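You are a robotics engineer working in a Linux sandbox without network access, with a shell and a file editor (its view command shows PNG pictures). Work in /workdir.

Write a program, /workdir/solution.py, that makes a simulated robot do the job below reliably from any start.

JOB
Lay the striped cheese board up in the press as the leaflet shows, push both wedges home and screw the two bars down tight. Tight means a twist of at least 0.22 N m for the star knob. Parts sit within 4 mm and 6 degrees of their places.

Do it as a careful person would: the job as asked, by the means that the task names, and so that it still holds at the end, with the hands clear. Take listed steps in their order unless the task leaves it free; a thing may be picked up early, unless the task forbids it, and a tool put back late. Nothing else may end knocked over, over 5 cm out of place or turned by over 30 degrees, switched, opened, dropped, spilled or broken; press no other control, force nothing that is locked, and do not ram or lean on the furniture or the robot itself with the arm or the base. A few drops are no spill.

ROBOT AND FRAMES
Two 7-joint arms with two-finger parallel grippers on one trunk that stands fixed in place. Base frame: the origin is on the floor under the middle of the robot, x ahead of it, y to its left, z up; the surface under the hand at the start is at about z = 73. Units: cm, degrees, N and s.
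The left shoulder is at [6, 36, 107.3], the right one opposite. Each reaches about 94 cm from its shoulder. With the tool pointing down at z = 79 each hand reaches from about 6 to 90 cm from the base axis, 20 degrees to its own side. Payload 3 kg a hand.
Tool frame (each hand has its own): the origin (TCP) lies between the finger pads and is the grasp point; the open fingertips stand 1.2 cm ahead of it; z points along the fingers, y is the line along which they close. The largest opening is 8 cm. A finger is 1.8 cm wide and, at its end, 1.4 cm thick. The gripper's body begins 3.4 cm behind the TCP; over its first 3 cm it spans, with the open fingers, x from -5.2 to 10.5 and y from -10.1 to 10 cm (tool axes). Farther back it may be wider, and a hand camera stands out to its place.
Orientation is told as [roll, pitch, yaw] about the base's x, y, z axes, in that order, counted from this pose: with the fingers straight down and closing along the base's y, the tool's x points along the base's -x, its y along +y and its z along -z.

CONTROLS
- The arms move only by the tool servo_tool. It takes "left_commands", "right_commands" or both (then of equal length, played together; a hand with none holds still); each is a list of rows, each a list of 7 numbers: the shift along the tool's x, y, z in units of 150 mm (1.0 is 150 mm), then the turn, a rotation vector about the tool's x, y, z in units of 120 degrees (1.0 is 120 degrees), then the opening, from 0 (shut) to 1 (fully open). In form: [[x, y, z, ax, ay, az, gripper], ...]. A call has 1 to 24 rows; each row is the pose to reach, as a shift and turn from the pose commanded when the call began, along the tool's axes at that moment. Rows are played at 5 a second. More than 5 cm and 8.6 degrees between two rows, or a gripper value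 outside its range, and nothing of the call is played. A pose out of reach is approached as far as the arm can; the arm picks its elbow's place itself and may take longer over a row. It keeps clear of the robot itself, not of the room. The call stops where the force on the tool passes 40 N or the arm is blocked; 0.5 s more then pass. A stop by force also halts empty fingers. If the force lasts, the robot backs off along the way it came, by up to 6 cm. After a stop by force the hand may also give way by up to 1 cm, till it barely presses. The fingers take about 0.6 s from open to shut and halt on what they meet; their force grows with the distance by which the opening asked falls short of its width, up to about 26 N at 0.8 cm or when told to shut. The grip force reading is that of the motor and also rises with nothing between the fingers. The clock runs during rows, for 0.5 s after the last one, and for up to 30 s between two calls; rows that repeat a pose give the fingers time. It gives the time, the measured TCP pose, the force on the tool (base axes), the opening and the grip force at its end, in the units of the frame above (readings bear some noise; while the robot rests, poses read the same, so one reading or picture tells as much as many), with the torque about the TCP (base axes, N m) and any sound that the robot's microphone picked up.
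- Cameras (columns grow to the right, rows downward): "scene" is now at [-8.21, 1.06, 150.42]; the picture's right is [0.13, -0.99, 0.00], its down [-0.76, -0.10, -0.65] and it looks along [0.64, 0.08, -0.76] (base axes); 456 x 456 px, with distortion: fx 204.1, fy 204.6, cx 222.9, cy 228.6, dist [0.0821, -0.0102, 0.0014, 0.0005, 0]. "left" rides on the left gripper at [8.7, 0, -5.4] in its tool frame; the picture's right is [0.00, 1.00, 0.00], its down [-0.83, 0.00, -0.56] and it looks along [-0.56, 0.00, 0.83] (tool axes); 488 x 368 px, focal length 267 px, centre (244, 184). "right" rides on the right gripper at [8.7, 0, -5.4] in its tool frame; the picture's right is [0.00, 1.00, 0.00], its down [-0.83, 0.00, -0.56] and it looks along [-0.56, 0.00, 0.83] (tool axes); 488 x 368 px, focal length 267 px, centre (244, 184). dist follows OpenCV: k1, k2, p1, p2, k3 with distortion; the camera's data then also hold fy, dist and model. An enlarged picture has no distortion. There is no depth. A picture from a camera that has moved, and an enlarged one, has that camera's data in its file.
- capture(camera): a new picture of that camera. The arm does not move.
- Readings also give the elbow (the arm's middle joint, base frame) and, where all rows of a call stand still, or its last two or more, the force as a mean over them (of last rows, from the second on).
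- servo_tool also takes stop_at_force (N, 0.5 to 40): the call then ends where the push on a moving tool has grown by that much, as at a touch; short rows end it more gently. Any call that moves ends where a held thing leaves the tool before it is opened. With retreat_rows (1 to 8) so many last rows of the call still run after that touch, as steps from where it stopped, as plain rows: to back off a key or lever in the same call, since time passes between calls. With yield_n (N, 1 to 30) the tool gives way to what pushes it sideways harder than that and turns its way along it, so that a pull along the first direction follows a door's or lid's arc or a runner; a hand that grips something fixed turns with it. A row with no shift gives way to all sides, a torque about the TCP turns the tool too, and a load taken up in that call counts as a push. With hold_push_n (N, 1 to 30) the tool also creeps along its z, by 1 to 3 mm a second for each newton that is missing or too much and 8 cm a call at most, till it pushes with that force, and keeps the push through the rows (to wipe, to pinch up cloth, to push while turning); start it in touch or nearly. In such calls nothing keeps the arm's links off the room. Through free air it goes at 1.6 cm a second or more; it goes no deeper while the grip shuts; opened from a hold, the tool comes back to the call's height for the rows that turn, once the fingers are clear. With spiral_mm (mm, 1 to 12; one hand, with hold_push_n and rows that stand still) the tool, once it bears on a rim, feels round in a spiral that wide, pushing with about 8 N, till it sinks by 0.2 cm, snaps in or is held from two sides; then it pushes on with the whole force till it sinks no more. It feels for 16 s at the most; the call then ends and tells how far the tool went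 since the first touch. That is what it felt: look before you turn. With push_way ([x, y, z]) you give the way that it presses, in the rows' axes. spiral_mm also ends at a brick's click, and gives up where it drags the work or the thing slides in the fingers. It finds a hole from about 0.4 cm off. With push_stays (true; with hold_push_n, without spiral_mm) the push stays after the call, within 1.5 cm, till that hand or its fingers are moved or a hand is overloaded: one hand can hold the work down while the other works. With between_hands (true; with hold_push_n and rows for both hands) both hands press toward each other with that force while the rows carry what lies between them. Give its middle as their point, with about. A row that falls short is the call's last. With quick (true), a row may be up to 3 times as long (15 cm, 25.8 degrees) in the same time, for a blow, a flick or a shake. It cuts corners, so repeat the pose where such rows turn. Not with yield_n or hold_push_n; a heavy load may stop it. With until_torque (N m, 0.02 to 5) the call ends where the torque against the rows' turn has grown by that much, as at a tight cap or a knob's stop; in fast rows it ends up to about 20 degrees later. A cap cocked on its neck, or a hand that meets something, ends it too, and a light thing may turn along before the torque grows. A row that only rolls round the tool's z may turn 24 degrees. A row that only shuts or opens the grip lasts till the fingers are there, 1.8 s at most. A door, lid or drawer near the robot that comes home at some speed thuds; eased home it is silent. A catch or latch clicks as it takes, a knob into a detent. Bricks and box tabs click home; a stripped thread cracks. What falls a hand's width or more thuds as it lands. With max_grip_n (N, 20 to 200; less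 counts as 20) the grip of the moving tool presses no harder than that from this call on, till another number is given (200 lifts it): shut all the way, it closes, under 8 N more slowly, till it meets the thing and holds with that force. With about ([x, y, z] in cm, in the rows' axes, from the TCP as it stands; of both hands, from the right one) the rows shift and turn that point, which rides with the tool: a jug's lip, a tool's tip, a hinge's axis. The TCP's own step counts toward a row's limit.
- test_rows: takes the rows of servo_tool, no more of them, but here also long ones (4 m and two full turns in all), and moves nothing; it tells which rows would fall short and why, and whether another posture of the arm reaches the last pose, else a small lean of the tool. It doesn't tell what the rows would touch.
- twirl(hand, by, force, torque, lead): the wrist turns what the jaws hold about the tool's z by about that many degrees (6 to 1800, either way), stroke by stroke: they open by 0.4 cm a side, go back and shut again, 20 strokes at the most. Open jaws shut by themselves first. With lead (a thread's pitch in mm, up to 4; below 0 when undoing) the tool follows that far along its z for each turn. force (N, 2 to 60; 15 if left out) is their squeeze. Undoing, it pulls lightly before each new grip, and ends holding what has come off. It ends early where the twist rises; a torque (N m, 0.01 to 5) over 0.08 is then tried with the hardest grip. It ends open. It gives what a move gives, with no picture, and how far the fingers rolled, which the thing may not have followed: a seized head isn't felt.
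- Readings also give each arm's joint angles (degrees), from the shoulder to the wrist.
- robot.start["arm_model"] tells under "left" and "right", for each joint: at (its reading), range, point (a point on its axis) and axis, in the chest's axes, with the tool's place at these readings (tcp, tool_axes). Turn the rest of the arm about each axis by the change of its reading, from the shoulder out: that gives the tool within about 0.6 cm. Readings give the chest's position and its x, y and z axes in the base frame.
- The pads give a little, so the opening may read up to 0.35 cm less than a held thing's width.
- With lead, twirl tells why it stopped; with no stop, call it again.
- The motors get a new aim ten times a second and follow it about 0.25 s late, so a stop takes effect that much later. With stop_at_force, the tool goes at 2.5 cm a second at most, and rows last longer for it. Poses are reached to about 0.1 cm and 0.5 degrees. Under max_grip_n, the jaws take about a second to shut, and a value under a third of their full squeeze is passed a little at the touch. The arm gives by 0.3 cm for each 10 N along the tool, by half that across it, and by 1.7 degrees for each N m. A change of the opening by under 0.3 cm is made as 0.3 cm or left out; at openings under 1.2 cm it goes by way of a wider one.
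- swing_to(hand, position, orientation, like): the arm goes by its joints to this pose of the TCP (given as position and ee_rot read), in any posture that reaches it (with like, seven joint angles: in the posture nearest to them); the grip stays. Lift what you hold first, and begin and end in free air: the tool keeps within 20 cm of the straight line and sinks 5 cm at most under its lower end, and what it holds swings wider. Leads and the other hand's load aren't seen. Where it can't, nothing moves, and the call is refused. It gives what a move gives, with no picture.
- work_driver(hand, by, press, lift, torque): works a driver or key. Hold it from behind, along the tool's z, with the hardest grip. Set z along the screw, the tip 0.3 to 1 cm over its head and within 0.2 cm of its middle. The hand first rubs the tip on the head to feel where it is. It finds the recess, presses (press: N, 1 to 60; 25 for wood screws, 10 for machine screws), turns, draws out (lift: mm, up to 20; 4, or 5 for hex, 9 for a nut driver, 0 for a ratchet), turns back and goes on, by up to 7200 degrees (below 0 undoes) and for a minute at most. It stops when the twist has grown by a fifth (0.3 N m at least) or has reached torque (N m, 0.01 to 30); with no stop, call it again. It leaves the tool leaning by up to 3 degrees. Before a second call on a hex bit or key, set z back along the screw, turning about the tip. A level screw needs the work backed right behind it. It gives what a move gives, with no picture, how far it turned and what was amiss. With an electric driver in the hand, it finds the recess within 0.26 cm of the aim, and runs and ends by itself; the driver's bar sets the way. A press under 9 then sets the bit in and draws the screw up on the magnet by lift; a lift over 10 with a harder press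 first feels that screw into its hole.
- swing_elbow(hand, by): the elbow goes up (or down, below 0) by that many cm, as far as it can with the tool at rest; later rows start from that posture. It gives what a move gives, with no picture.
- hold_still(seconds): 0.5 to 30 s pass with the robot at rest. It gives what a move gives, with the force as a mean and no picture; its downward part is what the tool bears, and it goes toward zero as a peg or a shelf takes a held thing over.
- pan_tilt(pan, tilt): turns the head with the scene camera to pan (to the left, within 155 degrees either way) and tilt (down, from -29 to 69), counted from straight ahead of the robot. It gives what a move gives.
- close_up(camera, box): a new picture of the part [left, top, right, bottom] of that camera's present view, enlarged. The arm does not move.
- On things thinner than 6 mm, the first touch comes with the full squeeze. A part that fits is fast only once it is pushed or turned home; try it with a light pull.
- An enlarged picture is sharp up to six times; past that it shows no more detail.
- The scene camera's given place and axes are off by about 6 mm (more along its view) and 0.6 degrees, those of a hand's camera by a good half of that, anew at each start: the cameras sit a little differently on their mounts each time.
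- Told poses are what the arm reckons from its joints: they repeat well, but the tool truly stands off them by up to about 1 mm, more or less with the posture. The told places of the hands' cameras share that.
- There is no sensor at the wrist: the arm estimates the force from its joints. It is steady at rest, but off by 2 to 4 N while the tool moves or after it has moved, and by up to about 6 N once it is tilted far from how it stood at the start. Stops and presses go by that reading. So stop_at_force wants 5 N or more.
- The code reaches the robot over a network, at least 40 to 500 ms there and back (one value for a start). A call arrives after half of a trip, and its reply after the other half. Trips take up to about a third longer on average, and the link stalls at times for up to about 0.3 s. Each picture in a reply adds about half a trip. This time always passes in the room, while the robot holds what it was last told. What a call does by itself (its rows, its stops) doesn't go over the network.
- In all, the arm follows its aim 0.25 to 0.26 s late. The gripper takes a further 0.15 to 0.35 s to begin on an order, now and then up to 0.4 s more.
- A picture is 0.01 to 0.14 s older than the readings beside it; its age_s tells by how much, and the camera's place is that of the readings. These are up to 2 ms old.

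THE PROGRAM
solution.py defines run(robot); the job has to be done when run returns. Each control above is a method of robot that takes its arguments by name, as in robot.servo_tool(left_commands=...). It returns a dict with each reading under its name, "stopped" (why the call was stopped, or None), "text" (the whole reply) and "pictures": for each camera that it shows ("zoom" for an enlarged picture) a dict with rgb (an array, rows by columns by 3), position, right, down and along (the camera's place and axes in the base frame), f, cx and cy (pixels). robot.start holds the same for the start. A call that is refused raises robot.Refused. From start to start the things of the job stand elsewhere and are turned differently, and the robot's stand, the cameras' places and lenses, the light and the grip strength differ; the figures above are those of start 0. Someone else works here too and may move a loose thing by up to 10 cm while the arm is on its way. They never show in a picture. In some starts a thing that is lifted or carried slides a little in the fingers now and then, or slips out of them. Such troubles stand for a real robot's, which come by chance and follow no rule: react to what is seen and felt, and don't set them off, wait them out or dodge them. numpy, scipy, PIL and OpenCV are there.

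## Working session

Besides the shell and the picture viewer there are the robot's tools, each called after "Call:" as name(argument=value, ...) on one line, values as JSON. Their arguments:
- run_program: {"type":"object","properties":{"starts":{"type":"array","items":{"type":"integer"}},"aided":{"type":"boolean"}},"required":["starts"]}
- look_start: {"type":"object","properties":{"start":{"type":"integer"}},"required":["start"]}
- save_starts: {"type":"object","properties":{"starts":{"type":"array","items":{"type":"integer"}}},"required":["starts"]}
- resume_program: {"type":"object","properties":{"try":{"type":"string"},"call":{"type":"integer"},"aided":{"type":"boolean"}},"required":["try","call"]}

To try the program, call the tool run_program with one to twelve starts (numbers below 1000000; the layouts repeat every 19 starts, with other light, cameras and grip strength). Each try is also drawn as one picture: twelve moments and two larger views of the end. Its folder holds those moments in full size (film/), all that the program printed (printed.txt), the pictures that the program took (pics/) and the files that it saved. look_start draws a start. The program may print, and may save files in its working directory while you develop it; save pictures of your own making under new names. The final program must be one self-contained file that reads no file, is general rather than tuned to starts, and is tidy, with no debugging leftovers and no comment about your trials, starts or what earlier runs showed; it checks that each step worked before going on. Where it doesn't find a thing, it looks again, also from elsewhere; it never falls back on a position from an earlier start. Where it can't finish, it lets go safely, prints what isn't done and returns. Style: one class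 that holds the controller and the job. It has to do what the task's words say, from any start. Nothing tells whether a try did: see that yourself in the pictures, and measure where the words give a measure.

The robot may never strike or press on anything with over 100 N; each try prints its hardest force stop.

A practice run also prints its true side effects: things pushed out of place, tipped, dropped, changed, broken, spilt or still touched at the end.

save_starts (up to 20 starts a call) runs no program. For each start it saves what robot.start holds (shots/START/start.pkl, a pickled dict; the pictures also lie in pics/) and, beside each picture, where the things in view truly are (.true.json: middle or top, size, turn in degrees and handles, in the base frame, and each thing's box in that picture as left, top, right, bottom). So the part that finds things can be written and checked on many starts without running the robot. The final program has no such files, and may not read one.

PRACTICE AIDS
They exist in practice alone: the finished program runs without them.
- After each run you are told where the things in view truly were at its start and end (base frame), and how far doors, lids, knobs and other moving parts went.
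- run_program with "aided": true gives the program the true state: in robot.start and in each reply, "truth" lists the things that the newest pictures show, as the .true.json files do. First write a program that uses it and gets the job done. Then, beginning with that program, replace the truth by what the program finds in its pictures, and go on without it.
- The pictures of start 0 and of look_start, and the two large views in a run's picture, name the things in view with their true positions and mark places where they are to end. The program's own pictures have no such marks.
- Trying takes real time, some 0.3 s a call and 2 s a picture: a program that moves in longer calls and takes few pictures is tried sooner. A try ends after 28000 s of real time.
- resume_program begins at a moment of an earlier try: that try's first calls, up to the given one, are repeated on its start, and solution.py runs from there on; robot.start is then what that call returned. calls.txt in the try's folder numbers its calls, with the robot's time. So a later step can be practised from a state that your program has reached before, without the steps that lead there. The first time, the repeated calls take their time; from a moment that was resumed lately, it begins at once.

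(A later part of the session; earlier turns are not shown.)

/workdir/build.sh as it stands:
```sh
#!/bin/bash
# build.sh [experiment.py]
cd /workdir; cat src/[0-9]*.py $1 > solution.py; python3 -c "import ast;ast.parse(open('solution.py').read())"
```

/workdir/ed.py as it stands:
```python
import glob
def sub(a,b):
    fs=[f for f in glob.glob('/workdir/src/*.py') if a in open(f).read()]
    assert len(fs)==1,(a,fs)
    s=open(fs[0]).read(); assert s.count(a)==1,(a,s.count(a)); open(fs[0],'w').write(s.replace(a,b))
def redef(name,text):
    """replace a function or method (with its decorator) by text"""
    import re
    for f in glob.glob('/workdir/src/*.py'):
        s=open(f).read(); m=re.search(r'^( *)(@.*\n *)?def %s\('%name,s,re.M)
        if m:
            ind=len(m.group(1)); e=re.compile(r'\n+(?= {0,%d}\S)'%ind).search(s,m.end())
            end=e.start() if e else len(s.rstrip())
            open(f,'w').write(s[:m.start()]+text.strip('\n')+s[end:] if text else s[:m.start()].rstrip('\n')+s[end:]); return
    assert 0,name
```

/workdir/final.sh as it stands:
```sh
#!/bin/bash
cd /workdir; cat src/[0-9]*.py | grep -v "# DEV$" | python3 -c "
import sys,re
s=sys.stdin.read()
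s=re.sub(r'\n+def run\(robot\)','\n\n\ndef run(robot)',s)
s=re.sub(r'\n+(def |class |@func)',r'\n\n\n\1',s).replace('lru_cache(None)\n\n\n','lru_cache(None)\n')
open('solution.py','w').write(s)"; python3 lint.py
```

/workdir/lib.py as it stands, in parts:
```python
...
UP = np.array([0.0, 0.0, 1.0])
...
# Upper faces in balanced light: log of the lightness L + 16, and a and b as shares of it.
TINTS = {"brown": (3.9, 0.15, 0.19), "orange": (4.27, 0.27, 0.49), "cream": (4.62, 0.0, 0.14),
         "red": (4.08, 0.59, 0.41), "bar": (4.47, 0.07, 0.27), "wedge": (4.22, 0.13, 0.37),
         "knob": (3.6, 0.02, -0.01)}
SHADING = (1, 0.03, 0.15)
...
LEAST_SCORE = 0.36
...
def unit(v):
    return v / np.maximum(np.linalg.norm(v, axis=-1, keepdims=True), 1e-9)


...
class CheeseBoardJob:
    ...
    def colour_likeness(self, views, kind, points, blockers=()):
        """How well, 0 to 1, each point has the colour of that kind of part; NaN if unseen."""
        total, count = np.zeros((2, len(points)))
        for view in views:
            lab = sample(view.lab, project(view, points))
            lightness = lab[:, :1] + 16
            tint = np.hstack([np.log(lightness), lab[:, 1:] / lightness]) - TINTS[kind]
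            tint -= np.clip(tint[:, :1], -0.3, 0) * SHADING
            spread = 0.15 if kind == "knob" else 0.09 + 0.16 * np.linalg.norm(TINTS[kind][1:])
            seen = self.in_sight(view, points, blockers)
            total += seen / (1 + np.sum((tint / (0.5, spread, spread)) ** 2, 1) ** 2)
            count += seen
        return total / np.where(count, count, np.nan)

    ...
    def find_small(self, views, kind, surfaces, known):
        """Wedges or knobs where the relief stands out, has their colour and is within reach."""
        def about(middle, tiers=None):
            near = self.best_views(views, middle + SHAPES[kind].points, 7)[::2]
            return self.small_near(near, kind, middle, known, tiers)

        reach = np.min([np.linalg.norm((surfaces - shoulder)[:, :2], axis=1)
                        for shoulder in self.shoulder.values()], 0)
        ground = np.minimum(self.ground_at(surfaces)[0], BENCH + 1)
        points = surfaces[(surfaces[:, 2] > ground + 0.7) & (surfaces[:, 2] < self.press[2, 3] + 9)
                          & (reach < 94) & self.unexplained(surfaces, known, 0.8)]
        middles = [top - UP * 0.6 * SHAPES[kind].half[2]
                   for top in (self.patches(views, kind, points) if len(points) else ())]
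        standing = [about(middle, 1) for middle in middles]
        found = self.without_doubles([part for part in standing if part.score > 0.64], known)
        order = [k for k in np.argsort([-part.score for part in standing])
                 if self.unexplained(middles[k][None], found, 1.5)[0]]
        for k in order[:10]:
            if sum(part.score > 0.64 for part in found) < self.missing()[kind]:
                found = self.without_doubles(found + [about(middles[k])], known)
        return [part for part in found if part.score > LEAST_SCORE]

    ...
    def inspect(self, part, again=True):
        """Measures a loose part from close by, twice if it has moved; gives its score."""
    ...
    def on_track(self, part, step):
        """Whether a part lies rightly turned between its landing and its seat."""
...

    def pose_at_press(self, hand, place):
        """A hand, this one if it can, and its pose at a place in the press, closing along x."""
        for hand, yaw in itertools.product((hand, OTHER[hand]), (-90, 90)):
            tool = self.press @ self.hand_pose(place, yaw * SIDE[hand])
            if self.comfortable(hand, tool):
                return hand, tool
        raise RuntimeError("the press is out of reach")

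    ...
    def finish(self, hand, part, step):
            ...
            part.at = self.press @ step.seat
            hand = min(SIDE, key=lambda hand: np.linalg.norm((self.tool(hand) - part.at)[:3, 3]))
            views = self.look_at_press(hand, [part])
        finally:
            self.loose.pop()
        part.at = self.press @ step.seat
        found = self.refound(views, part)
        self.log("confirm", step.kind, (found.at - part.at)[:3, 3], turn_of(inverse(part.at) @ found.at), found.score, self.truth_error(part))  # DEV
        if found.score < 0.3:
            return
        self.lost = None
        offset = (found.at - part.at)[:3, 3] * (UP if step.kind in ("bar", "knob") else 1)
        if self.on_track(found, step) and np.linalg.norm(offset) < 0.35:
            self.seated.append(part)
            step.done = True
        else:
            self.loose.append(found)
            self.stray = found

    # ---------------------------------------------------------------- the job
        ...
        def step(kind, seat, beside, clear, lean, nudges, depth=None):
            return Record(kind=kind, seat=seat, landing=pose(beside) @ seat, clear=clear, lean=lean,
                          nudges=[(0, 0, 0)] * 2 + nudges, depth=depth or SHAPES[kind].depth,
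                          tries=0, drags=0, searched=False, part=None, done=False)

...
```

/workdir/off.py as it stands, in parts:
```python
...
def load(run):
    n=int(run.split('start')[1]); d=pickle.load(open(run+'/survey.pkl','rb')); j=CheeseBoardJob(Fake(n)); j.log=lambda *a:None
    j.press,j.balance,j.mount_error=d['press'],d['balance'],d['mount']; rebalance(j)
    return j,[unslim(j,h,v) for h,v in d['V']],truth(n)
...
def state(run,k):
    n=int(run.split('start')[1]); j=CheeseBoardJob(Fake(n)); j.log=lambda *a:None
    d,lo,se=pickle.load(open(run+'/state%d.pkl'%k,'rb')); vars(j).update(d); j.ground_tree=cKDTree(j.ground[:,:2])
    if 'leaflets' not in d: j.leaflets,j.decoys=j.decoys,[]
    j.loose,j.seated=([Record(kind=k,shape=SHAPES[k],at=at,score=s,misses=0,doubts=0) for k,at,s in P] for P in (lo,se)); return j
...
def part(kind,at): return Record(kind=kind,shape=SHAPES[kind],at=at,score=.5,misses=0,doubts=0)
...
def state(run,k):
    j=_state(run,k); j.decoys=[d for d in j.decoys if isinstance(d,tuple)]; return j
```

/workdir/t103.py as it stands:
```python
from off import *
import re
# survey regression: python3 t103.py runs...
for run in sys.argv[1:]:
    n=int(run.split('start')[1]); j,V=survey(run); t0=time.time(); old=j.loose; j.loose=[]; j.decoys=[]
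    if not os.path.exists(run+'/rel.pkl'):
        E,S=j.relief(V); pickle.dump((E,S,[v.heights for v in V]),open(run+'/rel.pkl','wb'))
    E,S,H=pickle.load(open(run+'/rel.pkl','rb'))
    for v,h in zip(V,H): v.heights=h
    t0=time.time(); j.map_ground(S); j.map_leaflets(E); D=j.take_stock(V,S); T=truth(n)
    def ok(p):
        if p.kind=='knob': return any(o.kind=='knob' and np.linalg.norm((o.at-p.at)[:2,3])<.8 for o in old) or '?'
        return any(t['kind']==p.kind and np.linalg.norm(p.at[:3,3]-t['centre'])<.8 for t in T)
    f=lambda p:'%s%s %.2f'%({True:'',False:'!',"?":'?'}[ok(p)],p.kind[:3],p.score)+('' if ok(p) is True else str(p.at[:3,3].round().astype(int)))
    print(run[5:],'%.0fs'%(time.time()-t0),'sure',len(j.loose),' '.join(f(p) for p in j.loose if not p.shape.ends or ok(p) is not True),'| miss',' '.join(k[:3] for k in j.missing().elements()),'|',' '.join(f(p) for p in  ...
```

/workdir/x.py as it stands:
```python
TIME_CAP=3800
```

```bash
cat /tmp/bash_jobs.1000/7890ac2aa202/stdout
```

```text
029_13 1191 i bar [ 47 -23 74] .47>.79 d.4	029_13 2120 i knob [ 74 -16 83] .78>.48 d.0
029_13 2167 i knob [58 8 83] .79>.50 d.0	029_13 2221 i knob [ 58 -16 83] .77>.47 d.0
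029_13 2391 i knob [ 58 -16 83] .76>.46 d1.1	029_29 801 c cream [66 -9 78] .53>.54 d.1
029_29 1451 c knob [ 74 -16 83] .60>.49 d.2	029_29 1834 i knob [74 8 83] .72>.48 d.0
029_29 1940 i knob [58 8 83] .71>.49 d.0	029_29 1998 i knob [ 58 -16 83] .69>.52 d.0
029_29 2097 i knob [ 74 -16 83] .72>.55 d.0	029_29 2141 i knob [58 8 83] .67>.54 d.0
029_29 2207 i knob [ 58 -16 83] .70>.52 d.0	029_29 2353 i knob [58 9 83] .65>.54 d.0
029_29 2394 i knob [ 58 -16 83] .69>.55 d.0	029_29 2438 i knob [74 8 83] .71>.56 d.0
029_29 2481 i knob [ 74 -16 83] .69>.55 d.0	029_31 1592 c knob [75 -6 83] .58>.48 d.1
029_31 2069 i knob [74 -6 83] .71>.42 d.0	029_31 2115 i knob [58 18 83] .75>.56 d.0
029_31 2169 i knob [58 -6 83] .68>.43 d.0	029_31 2257 i knob [74 -6 83] .71>.54 d.0
029_31 2339 i knob [58 -6 83] .65>.52 d.0	029_38 656 i red [ 59 -32 75] .15>.73 d15.4
029_38 2035 i knob [58 18 83] .75>.46 d.0	029_38 2222 i knob [58 18 83] .73>.55 d.0
029_40 628 i cream [68 35 76] .08>.14 d.0	029_40 824 i brown [69 14 75] .48>.59 d.0
029_40 1954 i knob [74 8 83] .79>.47 d.0	029_40 2055 i knob [58 8 83] .77>.47 d1.1
029_51 1956 i knob [ 74 -16 83] .77>.49 d.0	029_51 2053 i knob [ 58 -16 83] .75>.49 d.0
029_52 183 i brown [68 24 75] .46>.47 d.0	029_52 188 i brown [65 21 76] .37>.43 d.1
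029_52 481 i brown [68 24 75] .41>.42 d.0	029_52 527 c brown [66 8 78] .43>.43 d.1
029_52 793 c cream [66 1 78] .41>.41 d.2	029_52 824 i brown [69 38 75] .48>.49 d.0
029_52 829 i brown [69 38 75] .48>.48 d.0	029_52 874 c brown [66 -1 78] .41>.41 d.1
029_52 1179 c bar [58 6 80] .51>.51 d.1	029_52 1343 c knob [75 19 83] .46>.63 d.1
029_52 1956 i knob [74 19 82] .59>.53 d.0	029_52 2012 i knob [74 -6 83] .76>.46 d.0
029_52 2061 i knob [58 18 82] .54>.51 d.0	029_52 2118 i knob [58 -6 83] .64>.41 d.0
029_52 2165 i knob [74 18 82] .54>.53 d.0	029_52 2206 i knob [74 -6 83] .74>.46 d1.1
029_52 2247 i knob [58 18 82] .50>.50 d.0	029_52 2288 i knob [58 -6 83] .65>.44 d.0
029_53 272 c brown [66 11 78] .48>.54 d.1	029_53 2136 c knob [ 58 -11 83] .63>.69 d.8
029_53 2265 i knob [ 74 -11 83] .80>.54 d.0	029_53 2407 i knob [74 13 83] .76>.56 d.0
033_114 164 i wedge [ 46 -14 75] .54>.00 d.0	033_114 172 i wedge [ 45 -16 75] .45>.00 d.1
033_114 598 i cream [ 43 -11 74] .41>.73 d6.4	033_114 602 i cream [ 43 -19 74] .52>.81 d2.2
033_114 647 c cream [66 4 78] .43>.43 d1.6	033_114 810 i cream [46 40 74] .53>.53 d.0
033_114 2213 i knob [74 19 83] .74>.54 d.0	033_114 2268 i knob [74 -6 83] .78>.50 d1.1
033_114 2312 i knob [58 19 83] .75>.55 d.0	033_114 2366 i knob [58 -6 83] .74>.55 d.0
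033_114 2409 i knob [74 19 82] .74>.54 d.0	033_114 2492 i knob [58 19 83] .70>.50 d.0
033_114 2530 i knob [58 -6 83] .71>.54 d.0	033_115 1152 c knob [75 19 83] .30>.50 d.1
033_115 1932 i knob [58 18 83] .73>.43 d.0	033_115 1977 i knob [58 -6 83] .74>.55 d.0
033_115 2028 i knob [74 18 83] .79>.56 d.0	033_115 2067 i knob [74 -6 83] .79>.48 d.0
033_115 2107 i knob [58 18 83] .72>.51 d.0	033_115 2145 i knob [58 -6 83] .71>.55 d.0
033_116 223 c brown [66 6 78] .49>.53 d.1	033_116 743 i cream [68 36 76] .20>.70 d1.8
033_116 879 c cream [66 -9 78] .52>.52 d.1	033_116 1236 i bar [ 53 -34 76] .35>.71 d.7
033_116 1246 i bar [ 53 -34 76] .36>.69 d.8	033_116 1639 c knob [ 75 -16 83] .60>.51 d1.1
033_116 2000 i knob [74 9 83] .73>.53 d.0	033_116 2054 i knob [ 75 -16 83] .69>.50 d.0
033_116 2098 i knob [58 8 83] .68>.54 d.0	033_116 2151 i knob [ 58 -16 83] .63>.40 d1.1
033_116 2198 i knob [74 9 83] .71>.52 d.0	033_116 2240 i knob [ 75 -16 83] .69>.50 d.0
033_116 2281 i knob [58 8 83] .66>.50 d.0	033_116 2320 i knob [ 58 -16 83] .63>.50 d.0
033_118 619 i red [66 -7 78] .72>.55 d.0	033_118 713 i red [65 -9 78] .59>.54 d.0
033_118 2025 i knob [74 8 83] .77>.44 d.0	033_118 2124 i knob [58 8 83] .76>.45 d.0
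033_118 2224 i knob [74 8 83] .77>.47 d.0	033_118 2302 i knob [58 8 83] .72>.53 d.0
033_119 1696 c knob [75 -6 83] .48>.51 d.1	033_119 1973 i knob [94 34 75] .53>.55 d.0
033_119 2127 i knob [93 35 76] .45>.74 d.6	033_119 2137 i knob [93 34 75] .45>.75 d.6
033_119 2157 i knob [93 34 76] .43>.72 d.6	033_119 2495 c knob [58 -6 83] .46>.63 d.3
033_119 2508 i knob [74 18 83] .75>.55 d.0	033_119 2566 i knob [74 -6 83] .72>.53 d.0
033_119 2614 i knob [58 18 83] .69>.44 d.0	033_119 2672 i knob [58 -6 83] .58>.48 d.0
033_119 2720 i knob [74 18 83] .69>.51 d.0	033_119 2764 i knob [74 -6 83] .75>.55 d.0
033_119 2807 i knob [58 18 83] .66>.42 d.0	033_119 2850 i knob [58 -6 83] .59>.53 d.0
033_123 303 i red [69 32 75] .05>.07 d2.9	033_123 1416 c knob [74 -6 83] .56>.52 d.1
033_123 1930 i knob [74 18 83] .75>.45 d1.1	033_123 1983 i knob [74 -6 83] .72>.44 d1.1
033_123 2033 i knob [58 18 83] .71>.51 d.0	033_123 2087 i knob [58 -6 83] .60>.49 d.0
033_123 2145 i knob [74 18 83] .72>.54 d.0	033_123 2185 i knob [74 -6 83] .71>.53 d.0
033_123 2228 i knob [58 18 83] .70>.51 d.0	033_123 2268 i knob [58 -6 83] .64>.50 d.0
033_125 1540 i knob [93 34 75] .46>.48 d.0	033_125 1768 i knob [93 34 76] .55>.53 d.0
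033_125 1872 i knob [38 -3 75] .23>.68 d.7	033_125 2140 i knob [38 -3 75] .23>.67 d.5
033_125 2394 i knob [38 -3 75] .23>.67 d.5	033_125 2742 i knob [38 -3 75] .26>.65 d.5
033_126 170 i brown [68 24 75] .46>.47 d.0	033_126 174 i brown [69 38 75] .49>.51 d.0
033_126 250 c brown [66 16 78] .42>.44 d.1	033_126 309 i red [69 33 75] .48>.49 d.0
033_126 362 c red [66 13 78] .53>.53 d.2	033_126 476 i brown [69 38 75] .50>.50 d.0
033_126 518 c brown [66 8 78] .53>.53 d.1	033_126 805 c red [66 2 78] .46>.46 d.1
033_126 862 i brown [68 24 75] .46>.47 d.0	922
032_101 1488 c knob [ 75 -11 83] .61>.55 d.1	032_101 1934 i knob [75 13 83] .76>.47 d.0
032_101 1992 i knob [ 75 -11 83] .75>.55 d.0	032_101 2044 i knob [58 13 83] .71>.43 d.0
032_101 2104 i knob [ 58 -11 83] .63>.54 d.0	032_101 2203 i knob [ 74 -11 83] .73>.52 d.0
032_101 2253 i knob [58 13 83] .71>.53 d.0	032_101 2297 i knob [ 58 -11 83] .60>.51 d.0
032_103 1496 c knob [74 -6 83] .46>.40 d.1	032_103 2021 i knob [74 19 83] .73>.45 d1.1
032_103 2125 i knob [58 18 83] .65>.42 d1.1	032_103 2175 i knob [58 -6 83] .60>.50 d.0
032_103 2217 i knob [74 19 83] .72>.54 d.0	032_103 2260 i knob [74 -6 83] .73>.54 d.0
032_103 2303 i knob [58 18 83] .67>.51 d.0	032_104 225 c brown [66 16 78] .52>.54 d.2
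032_104 1178 c knob [75 19 83] .65>.55 d.1	032_104 1347 c knob [75 -6 83] .56>.52 d.1
032_104 1590 i knob [94 37 76] .57>.54 d.0	032_104 1889 i knob [75 18 83] .69>.42 d.0
032_104 1948 i knob [74 -6 83] .70>.54 d.0	032_104 1994 i knob [58 18 83] .66>.44 d.0
032_104 2050 i knob [58 -6 83] .61>.52 d.0	032_104 2098 i knob [74 18 83] .69>.55 d.0
032_104 2139 i knob [74 -6 83] .72>.53 d.0	032_104 2179 i knob [58 18 83] .63>.50 d.0
032_104 2219 i knob [58 -6 83] .62>.52 d.0	032_107 201 i wedge [ 93 -27 77] .47>.67 d.0
032_107 397 i cream [72 46 75] .33>.80 d4.1	032_107 450 c cream [66 12 78] .41>.80 d4.0
032_107 794 i brown [69 24 75] .42>.61 d.0	032_107 906 i wedge [ 93 -27 77] .49>.72 d.0
032_107 920 i wedge [ 93 -27 77] .47>.71 d.0	032_107 1644 c knob [75 -6 83] .51>.55 d.1
032_109 247 i cream [69 27 75] .16>.32 d1.7	032_109 798 c cream [66 1 78] .54>.54 d.1
032_109 1777 i knob [42 0 74] .71>.63 d.6	032_109 1965 i knob [74 18 83] .79>.52 d.0
032_109 2067 i knob [58 18 83] .70>.47 d.0	032_109 2122 i knob [58 -6 83] .69>.53 d.0
032_109 2306 i knob [58 -6 83] .66>.51 d.0	032_110 1687 c knob [ 75 -11 83] .59>.54 d.3
032_110 2105 i knob [74 13 83] .78>.44 d.0	032_110 2161 i knob [ 74 -11 83] .76>.54 d.0
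032_110 2208 i knob [58 13 83] .70>.51 d.0	032_110 2263 i knob [ 58 -11 83] .72>.53 d.0
032_110 2309 i knob [74 13 83] .72>.51 d.0	032_110 2354 i knob [ 74 -11 83] .76>.55 d.0
032_110 2405 i knob [58 13 83] .67>.49 d.0	032_110 2447 i knob [ 58 -11 83] .70>.53 d.0
032_96 2223 i knob [92 28 75] .31>.61 d.3	032_96 2372 i knob [102 32 74] .33>.00 d.3
032_96 2541 i knob [101 32 75] .35>.00 d2.1	032_96 2760 i knob [ 17 -18 77] .26>.23 d1.4
032_96 2844 i knob [102 38 75] .23>.00 d.8	032_96 2851 i knob [103 35 74] .26>.00 d1.8
032_98 1422 c knob [ 74 -11 83] .60>.55 d.1	032_98 1728 i knob [42 0 74] .64>.66 d.7
032_98 1892 i knob [74 13 83] .73>.44 d1.1	032_98 1946 i knob [ 74 -11 83] .69>.50 d.0
032_98 1996 i knob [58 13 83] .65>.41 d1.1	032_98 2052 i knob [ 58 -11 83] .57>.40 d.0
032_98 2101 i knob [74 13 83] .70>.51 d.0	032_98 2141 i knob [ 74 -11 83] .70>.55 d.0
032_98 2182 i knob [58 13 83] .67>.51 d.0	032_98 2222 i knob [ 58 -11 83] .53>.50 d.0
035_117 789 i cream [ 44 -17 74] .54>.54 d.0	035_117 1130 i bar [ 55 -24 76] .14>.21 d8.9
035_117 1632 c knob [ 75 -11 83] .48>.48 d.1	035_117 2214 i knob [ 74 -11 83] .67>.42 d.0
035_117 2264 i knob [58 13 83] .66>.51 d.0	035_117 2326 i knob [ 58 -11 83] .59>.51 d.0
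035_117 2377 i knob [74 13 83] .71>.56 d.0	035_117 2421 i knob [ 74 -11 83] .63>.52 d.0
035_117 2466 i knob [58 13 83] .67>.56 d.0	035_120 1713 i knob [74 14 83] .69>.42 d.0
035_120 1767 i knob [ 74 -11 83] .70>.44 d.0	035_120 1822 i knob [58 13 83] .65>.51 d.0
035_120 1875 i knob [ 58 -11 83] .54>.36 d.0	035_120 1922 i knob [74 13 83] .67>.51 d.0
035_120 2001 i knob [58 13 83] .65>.50 d.0	035_120 2039 i knob [ 58 -11 83] .58>.51 d.0
035_121 169 i knob [ 60 -40 75] .47>.49 d.0	035_121 1616 i knob [ 60 -40 75] .48>.49 d.0
035_121 1642 i knob [ 60 -40 75] .49>.51 d.0	035_121 1664 i knob [ 60 -40 75] .48>.51 d.0
035_121 2014 i knob [58 18 83] .72>.51 d.0	035_121 2068 i knob [58 -6 83] .79>.48 d1.1
035_121 2113 i knob [74 18 83] .75>.54 d.0	035_121 2215 i knob [58 18 83] .73>.53 d.0
035_121 2295 i knob [74 18 83] .76>.54 d.0	035_122 689 c cream [66 4 78] .50>.50 d.1
035_122 809 c cream [66 1 78] .24>.26 d.1	035_122 846 i cream [66 0 78] .53>.53 d.0
035_122 873 c cream [66 1 78] .41>.41 d.1	035_122 2194 c knob [58 -6 83] .44>.39 d1.0
035_122 2277 i knob [74 18 83] .77>.49 d1.1	035_122 2381 i knob [58 18 83] .72>.47 d1.1
035_122 2432 i knob [58 -6 83] .68>.53 d.0	035_122 2476 i knob [74 18 83] .74>.48 d.0
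035_122 2516 i knob [74 -6 83] .73>.54 d.0	035_122 2559 i knob [58 18 83] .69>.47 d1.1
035_124 193 i wedge [90 47 79] .34>.29 d.3	035_124 203 i wedge [100 47 78] .33>.26 d.0
035_124 213 i wedge [97 55 77] .35>.24 d.3	035_124 223 i wedge [97 55 78] .51>.44 d.0
035_124 277 c brown [66 6 78] .43>.58 d.1	035_124 289 i cream [67 20 75] .39>.84 d5.9
035_124 509 i brown [ 69 -35 75] .49>.68 d.0	035_124 869 i wedge [96 55 79] .48>.36 d.1
035_124 950 i wedge [90 48 79] .31>.30 d.0	035_124 961 i wedge [100 48 79] .35>.27 d1.1
035_124 1043 i wedge [90 47 79] .32>.28 d.2	035_124 1054 i wedge [90 47 79] .28>.25 d.8
035_124 1066 i wedge [46 4 76] .37>.31 d5.1	035_124 1151 i wedge [ 92 -36 76] .31>.60 d.0
035_124 1164 i wedge [46 0 75] .47>.19 d.6	035_124 1182 i wedge [46 -2 75] .46>.25 d1.6
035_124 1199 i wedge [46 0 76] .46>.22 d1.1	035_124 1231 i wedge [46 0 76] .41>.16 d1.8
035_124 1262 i wedge [46 -1 75] .43>.27 d1.0	035_124 1296 i wedge [46 0 75] .40>.23 d.7
035_124 1373 i wedge [46 -4 75] .46>.09 d.1	035_124 1391 i wedge [46 -4 75] .46>.18 d.3
035_124 1422 i wedge [46 -4 75] .47>.21 d1.8	035_124 1453 i wedge [46 -4 75] .47>.19 d.0
035_124 1491 i wedge [46 -4 75] .48>.18 d.0	035_127 772 i cream [44 18 74] .72>.52 d.1
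035_127 814 i cream [44 16 74] .76>.43 d.1	035_127 854 i cream [44 13 74] .73>.16 d.1
035_127 893 i cream [44 16 74] .76>.26 d.5	035_127 933 i cream [44 13 74] .71>.33 d.1
035_127 972 i cream [44 16 74] .77>.19 d.0	035_127 1012 i cream [43 13 74] .74>.20 d1.7
035_127 1058 i cream [43 16 74] .75>.23 d.4	035_127 1104 i cream [43 13 74] .75>.17 d.1
035_127 1149 i cream [43 16 74] .76>.19 d.0	035_127 1195 i cream [44 13 74] .75>.21 d.5
035_127 1241 i cream [44 16 74] .73>.26 d.5	035_127 1286 i cream [44 13 74] .69>.32 d.1
035_127 1332 i cream [44 16 74] .76>.41 d.0	035_127 1378 i cream [44 13 74] .74>.21 d.5
035_127 1424 i cream [43 16 74] .76>.29 d.4	035_127 1470 i cream [44 14 74] .72>.34 d.1
035_127 1516 i cream [44 12 74] .73>.36 d.1	035_127 1555 i cream [44 14 74] .76>.24 d3.4
035_127 1596 i cream [44 12 74] .75>.21 d1.5	035_127 1642 i cream [43 14 74] .73>.25 d.2
035_137 175 i brown [68 14 75] .47>.64 d.0	035_137 748 i brown [69 14 75] .43>.58 d.0
035_137 2335 i knob [58 8 83] .71>.55 d.0	035_144 1494 c knob [74 -6 83] .65>.56 d.1
035_144 2462 i knob [63 30 75] .38>.59 d.4	035_144 2470 i knob [63 30 75] .30>.58 d.4
035_144 2507 i knob [63 30 75] .30>.59 d.4	035_144 2516 i knob [101 32 75] .24>.00 d.1
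035_144 2595 i knob [63 30 76] .44>.58 d.0	035_144 2607 i knob [63 30 76] .44>.56 d.0
035_144 3440 i knob [74 18 83] .78>.52 d.0	035_144 3494 i knob [74 -6 83] .79>.55 d.0
035_144 3538 i knob [58 19 83] .73>.50 d.0	035_144 3589 i knob [57 -6 83] .73>.46 d.0
035_144 3749 i knob [57 -6 83] .68>.51 d.0	936
```

```bash
cd /workdir; cat > p.py <<'E'
from ed import *
sub('''        if found.score < 0.3:
            return
        self.lost = None
        offset = (found.at - part.at)[:3, 3] * (UP if step.kind in ("bar", "knob") else 1)
        if self.on_track(found, step) and np.linalg.norm(offset) < 0.35:
            self.seated.append(part)
            step.done = True
        else:
            self.loose.append(found)
            self.stray = found
''','''        if not self.in_seat(found, step):
            self.inspect(found)
        if self.in_seat(found, step):
            self.seated.append(part)
            self.lost, step.done = None, True
        elif found.score > 0.3:
            self.loose.append(found)
            self.lost, self.stray = None, found
''')
sub('''    def pose_at_press(self''','''    def in_seat(self, part, step):
        offset = (part.at - self.press @ step.seat)[:3, 3]
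        miss = abs(offset[2]) if step.kind in ("bar", "knob") else np.linalg.norm(offset)
        return part.score > 0.3 and miss < 0.35 and self.on_track(part, step)

    def pose_at_press(self''')
E
python3 p.py; grep -n -B3 -A8 "RAIL_COLOUR" src/45_press.py; python3 - <<'E'
from off import *
R=pickle.load(open('ta.pkl','rb'))+pickle.load(open('tb.pkl','rb'))
for run in ('029_start52','033_start126','033_start115'):
    print(run,state('runs/'+run,0).balance)
    for lab,k,at,sc,sup,T in R:
        if lab.startswith(run+' ') and 'insp' in lab and k in('brown','cream','red') and at[1,3]>0 and float(lab.split()[1])<400: print('  ',lab[10:],sc,'%.2f'%sup,np.median(np.vstack(T),0))
E
```

```text
52-        colours = np.vstack([sample(np.float32(view.picture["rgb"]), project(view, rails))[
53-            self.in_sight(view, rails)] for view in ring + others])
54-        wood = np.median(colours, 0)
55:        self.balance[hand] = RAIL_COLOUR / wood * wood.mean() / RAIL_COLOUR.mean()
56-
57-    def solve_mount(self, hand, ring, others):
58-        """Fits the camera's error and the press: first to each view's own find, then to edges."""
59-        guesses = [self.press @ spin(UP * yaw) for yaw in (0, 90, 180, 270)]
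60-        guess = self.hunt(ring, PRESS, guesses, (3.5, 3.5, 1), 0.5, 1)[0]
61-        views = ring + [view for view in others
62-                        if self.in_sight(view, carry(guess, PRESS.points)).mean() > 0.4]
63-        finds = []
029_start52 {'left': array([1.12, 0.98, 0.88]), 'right': array([1.02, 0.99, 0.98])}
   2 183 inspected brown 0.46 0.74 [4.14 0.25 0.3 ]
   2 188 inspected brown 0.37 0.55 [3.83 0.07 0.2 ]
   2 260 inspected cream 0.73 0.86 [ 4.73 -0.02  0.11]
033_start126 {'left': array([0.99, 1.  , 1.01]), 'right': array([1.01, 0.99, 1.  ])}
   26 170 inspected brown 0.46 0.74 [3.94 0.25 0.31]
   26 174 inspected brown 0.49 0.77 [3.95 0.25 0.29]
   26 260 inspected cream 0.79 0.87 [ 4.71 -0.01  0.13]
   26 309 inspected red 0.48 0.78 [4.2  0.74 0.57]
033_start115 {'left': array([0.99, 1.01, 1.  ]), 'right': array([0.99, 1.01, 1.  ])}
   15 169 inspected brown 0.76 0.84 [3.99 0.17 0.21]
   15 217 inspected cream 0.77 0.88 [ 4.73 -0.03  0.12]
   15 265 inspected red 0.76 0.87 [4.19 0.63 0.45]
```

```bash
cd /workdir && cat > t106.py <<'E'
from off import *
R=pickle.load(open('ta.pkl','rb'))+pickle.load(open('tb.pkl','rb'))
def like(T,kind,tints,free,spr):
    ref=np.array(tints[kind]); t=T-ref; t-=np.clip(t[:,:1],-.3,0)*SHADING
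    hue=unit(ref*(0,1,1))
    if kind!='knob': t-=np.clip(t@hue,-free,free)[:,None]*hue
    s=.15 if kind=='knob' else spr(np.linalg.norm(ref[1:]))
    return np.mean(1/(1+np.sum((t/(.5,s,s))**2,1)**2))
N=dict(TINTS,brown=(3.92,.18,.22),red=(4.08,.62,.45),orange=(4.3,.26,.5))
for name,tints,free,spr in (('now',TINTS,0,lambda c:.09+.16*c),('centres',N,0,lambda c:.09+.16*c),('centres2',N,0,lambda c:.11+.08*c),('free',N,.06,lambda c:.09+.07*c)):
    print(name)
    for k,rival in (('brown','orange'),('orange','brown'),('red','cream'),('cream','red'),('bar','cream')):
        X=np.array([[like(np.vstack(T),q,tints,free,spr) for q in (k,rival)] for lab,kk,at,sc,sup,T in R if kk==k and sup>.6 and len(np.vstack(T))>10])
        print('  %-6s own'%k,np.percentile(X[:,0],(0,1,5,50)),'rival',np.percentile(X[:,1],(50,99,100)),'margin',np.sort(X[:,0]-X[:,1])[:3])
E
python3 t106.py
```

```text
now
  brown  own [0.17 0.33 0.49 0.95] rival [0.15 0.61 0.67] margin [-0.32 -0.3  -0.27]
  orange own [0.63 0.66 0.72 0.97] rival [0.02 0.05 0.07] margin [0.58 0.62 0.65]
  red    own [0.42 0.49 0.77 0.94] rival [0. 0. 0.] margin [0.42 0.46 0.53]
  cream  own [0.33 0.56 0.69 0.94] rival [0.01 0.01 0.05] margin [0.33 0.45 0.52]
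  bar    own [0.48 0.54 0.59 0.96] rival [0.31 0.91 0.94] margin [-0.35 -0.3  -0.18]
centres
  brown  own [0.3  0.54 0.66 0.93] rival [0.14 0.57 0.63] margin [-0.16 -0.    0.01]
  orange own [0.66 0.68 0.76 0.97] rival [0.05 0.09 0.14] margin [0.58 0.61 0.64]
  red    own [0.62 0.63 0.73 0.97] rival [0. 0. 0.] margin [0.62 0.62 0.64]
  cream  own [0.33 0.56 0.69 0.94] rival [0.01 0.01 0.04] margin [0.33 0.45 0.52]
  bar    own [0.48 0.54 0.59 0.96] rival [0.31 0.91 0.94] margin [-0.35 -0.3  -0.18]
centres2
  brown  own [0.3  0.53 0.65 0.92] rival [0.09 0.45 0.52] margin [-0.04  0.1   0.11]
  orange own [0.58 0.64 0.7  0.96] rival [0.04 0.09 0.13] margin [0.5  0.58 0.58]
  red    own [0.47 0.52 0.63 0.94] rival [0. 0. 0.] margin [0.47 0.51 0.53]
  cream  own [0.38 0.6  0.73 0.95] rival [0.   0.   0.04] margin [0.38 0.5  0.57]
  bar    own [0.47 0.53 0.58 0.95] rival [0.35 0.93 0.95] margin [-0.38 -0.32 -0.22]
free
  brown  own [0.42 0.7  0.82 0.98] rival [0.11 0.62 0.65] margin [-0.04  0.16  0.17]
  orange own [0.68 0.68 0.78 0.98] rival [0.05 0.11 0.19] margin [0.61 0.63 0.67]
  red    own [0.6  0.64 0.75 0.98] rival [0. 0. 0.] margin [0.6  0.63 0.64]
  cream  own [0.6  0.78 0.89 1.  ] rival [0.   0.   0.04] margin [0.59 0.74 0.75]
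  bar    own [0.54 0.56 0.69 0.99] rival [0.52 0.99 0.99] margin [-0.21 -0.2  -0.19]
```

```bash
cd /workdir && python3 - <<'E'
s=open('t106.py').read()
a=s.index("for name,tints"); b=s.index("\n",a)
s=s[:a]+"""M=dict(N,orange=(4.3,.26,.54),brown=(3.95,.18,.23))
for name,tints,free,spr in (('c2',M,0,lambda c:.12+.07*c),('free',M,.05,lambda c:.1+.06*c)):"""+s[b:]
exec(s)
print([(lab,np.median(np.vstack(T),0)) for lab,kk,at,sc,sup,T in R if kk=='brown' and sup>.6 and like(np.vstack(T),kk,M,.05,spr)<.6])
E
```

```text
c2
  brown  own [0.37 0.6  0.71 0.93] rival [0.06 0.3  0.36] margin [0.15 0.32 0.33]
  orange own [0.5  0.57 0.66 0.93] rival [0.06 0.12 0.18] margin [0.4  0.48 0.48]
  red    own [0.48 0.53 0.64 0.94] rival [0. 0. 0.] margin [0.48 0.52 0.53]
  cream  own [0.43 0.64 0.76 0.96] rival [0.   0.   0.04] margin [0.42 0.55 0.61]
  bar    own [0.51 0.56 0.6  0.96] rival [0.4  0.94 0.96] margin [-0.35 -0.3  -0.22]
free
  brown  own [0.47 0.74 0.84 0.98] rival [0.06 0.36 0.42] margin [0.22 0.4  0.41]
  orange own [0.59 0.64 0.73 0.96] rival [0.07 0.14 0.22] margin [0.49 0.56 0.57]
  red    own [0.57 0.61 0.73 0.98] rival [0. 0. 0.] margin [0.57 0.61 0.61]
  cream  own [0.58 0.77 0.88 1.  ] rival [0.   0.   0.04] margin [0.58 0.72 0.74]
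  bar    own [0.55 0.57 0.68 0.99] rival [0.53 0.99 0.99] margin [-0.23 -0.2  -0.2 ]
[('029_start52 874 confirm brown', array([4.41, 0.25, 0.31], dtype=float32))]
```

```bash
cd /workdir && cat > p.py <<'E'
from ed import *
sub('"brown": (3.9, 0.15, 0.19), "orange": (4.27, 0.27, 0.49)','"brown": (3.95, 0.18, 0.23), "orange": (4.3, 0.26, 0.54)')
sub('"red": (4.08, 0.59, 0.41)','"red": (4.08, 0.62, 0.45)')
sub('0.09 + 0.16 * np.linalg.norm','0.12 + 0.08 * np.linalg.norm')
E
python3 p.py; sed -i "s/ if not p.shape.ends or ok(p) is not True)/ if p.score<.64 or ok(p) is not True)/" t103.py
python3 t103.py runs/029_start{52,13,40} runs/033_start{126,114,116,119} > a.txt 2>&1 & python3 t103.py runs/032_start{96,98,107,109,110} runs/029_start{38,53} > b.txt 2>&1; wait; cat a.txt b.txt | sed 's/0\././g'
```

```text
Still running in the background as job /tmp/bash_jobs.1000/aee08b50427f (pid 7083).
```

```bash
cat /tmp/bash_jobs.1000/aee08b50427f/stdout; cd /workdir; ./final.sh; ./build.sh x.py
```

```text
029_start52 96s sure 19 ora .63 red .61 | miss  | 
029_start13 82s sure 19  | miss  | 
029_start40 93s sure 18  | miss wed | wed .77 !wed .38[91 47 78]
033_start126 95s sure 19 bro .64 | miss  | 
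033_start114 132s sure 18 kno .63 | miss wed | wed .66 !wed .46[ 66 -41  76] !wed .39[83 -3 79]
033_start116 114s sure 18 bar .62 | miss wed | wed .72 !wed .39[ 83 -13  79] !wed .37[ 65 -51  76]
033_start119 136s sure 19 red .61 kno .64 | miss  | 
032_start96 126s sure 18 kno .64 | miss kno | kno .58
032_start98 123s sure 19 bro .61 kno .61 | miss  | 
032_start107 134s sure 18 cre .63 bro .60 wed .58 | miss kno | kno .57
032_start109 89s sure 19 bro .63 | miss  | 
032_start110 135s sure 19 kno .62 | miss  | 
029_start38 134s sure 18  | miss wed | !wed .44[83 -3 79] wed .44 !wed .39[ 66 -41  75]
029_start53 153s sure 19 kno .63 kno .59 wed .61 | miss  | 
ARGS 2056 patience
ARGS 2141 patience
ARGS 2165 patience
unused ['__init__']
long []
```

```bash
cd /workdir && cat > p.py <<'E'
from ed import *
sub('''        return [part for part in found if part.score > LEAST_SCORE]''','''        return [part for part in found if part.score > 0.3]''')
E
python3 p.py; echo "TIME_CAP=4200" > x.py; ./build.sh x.py
```

```text
(no output)
```

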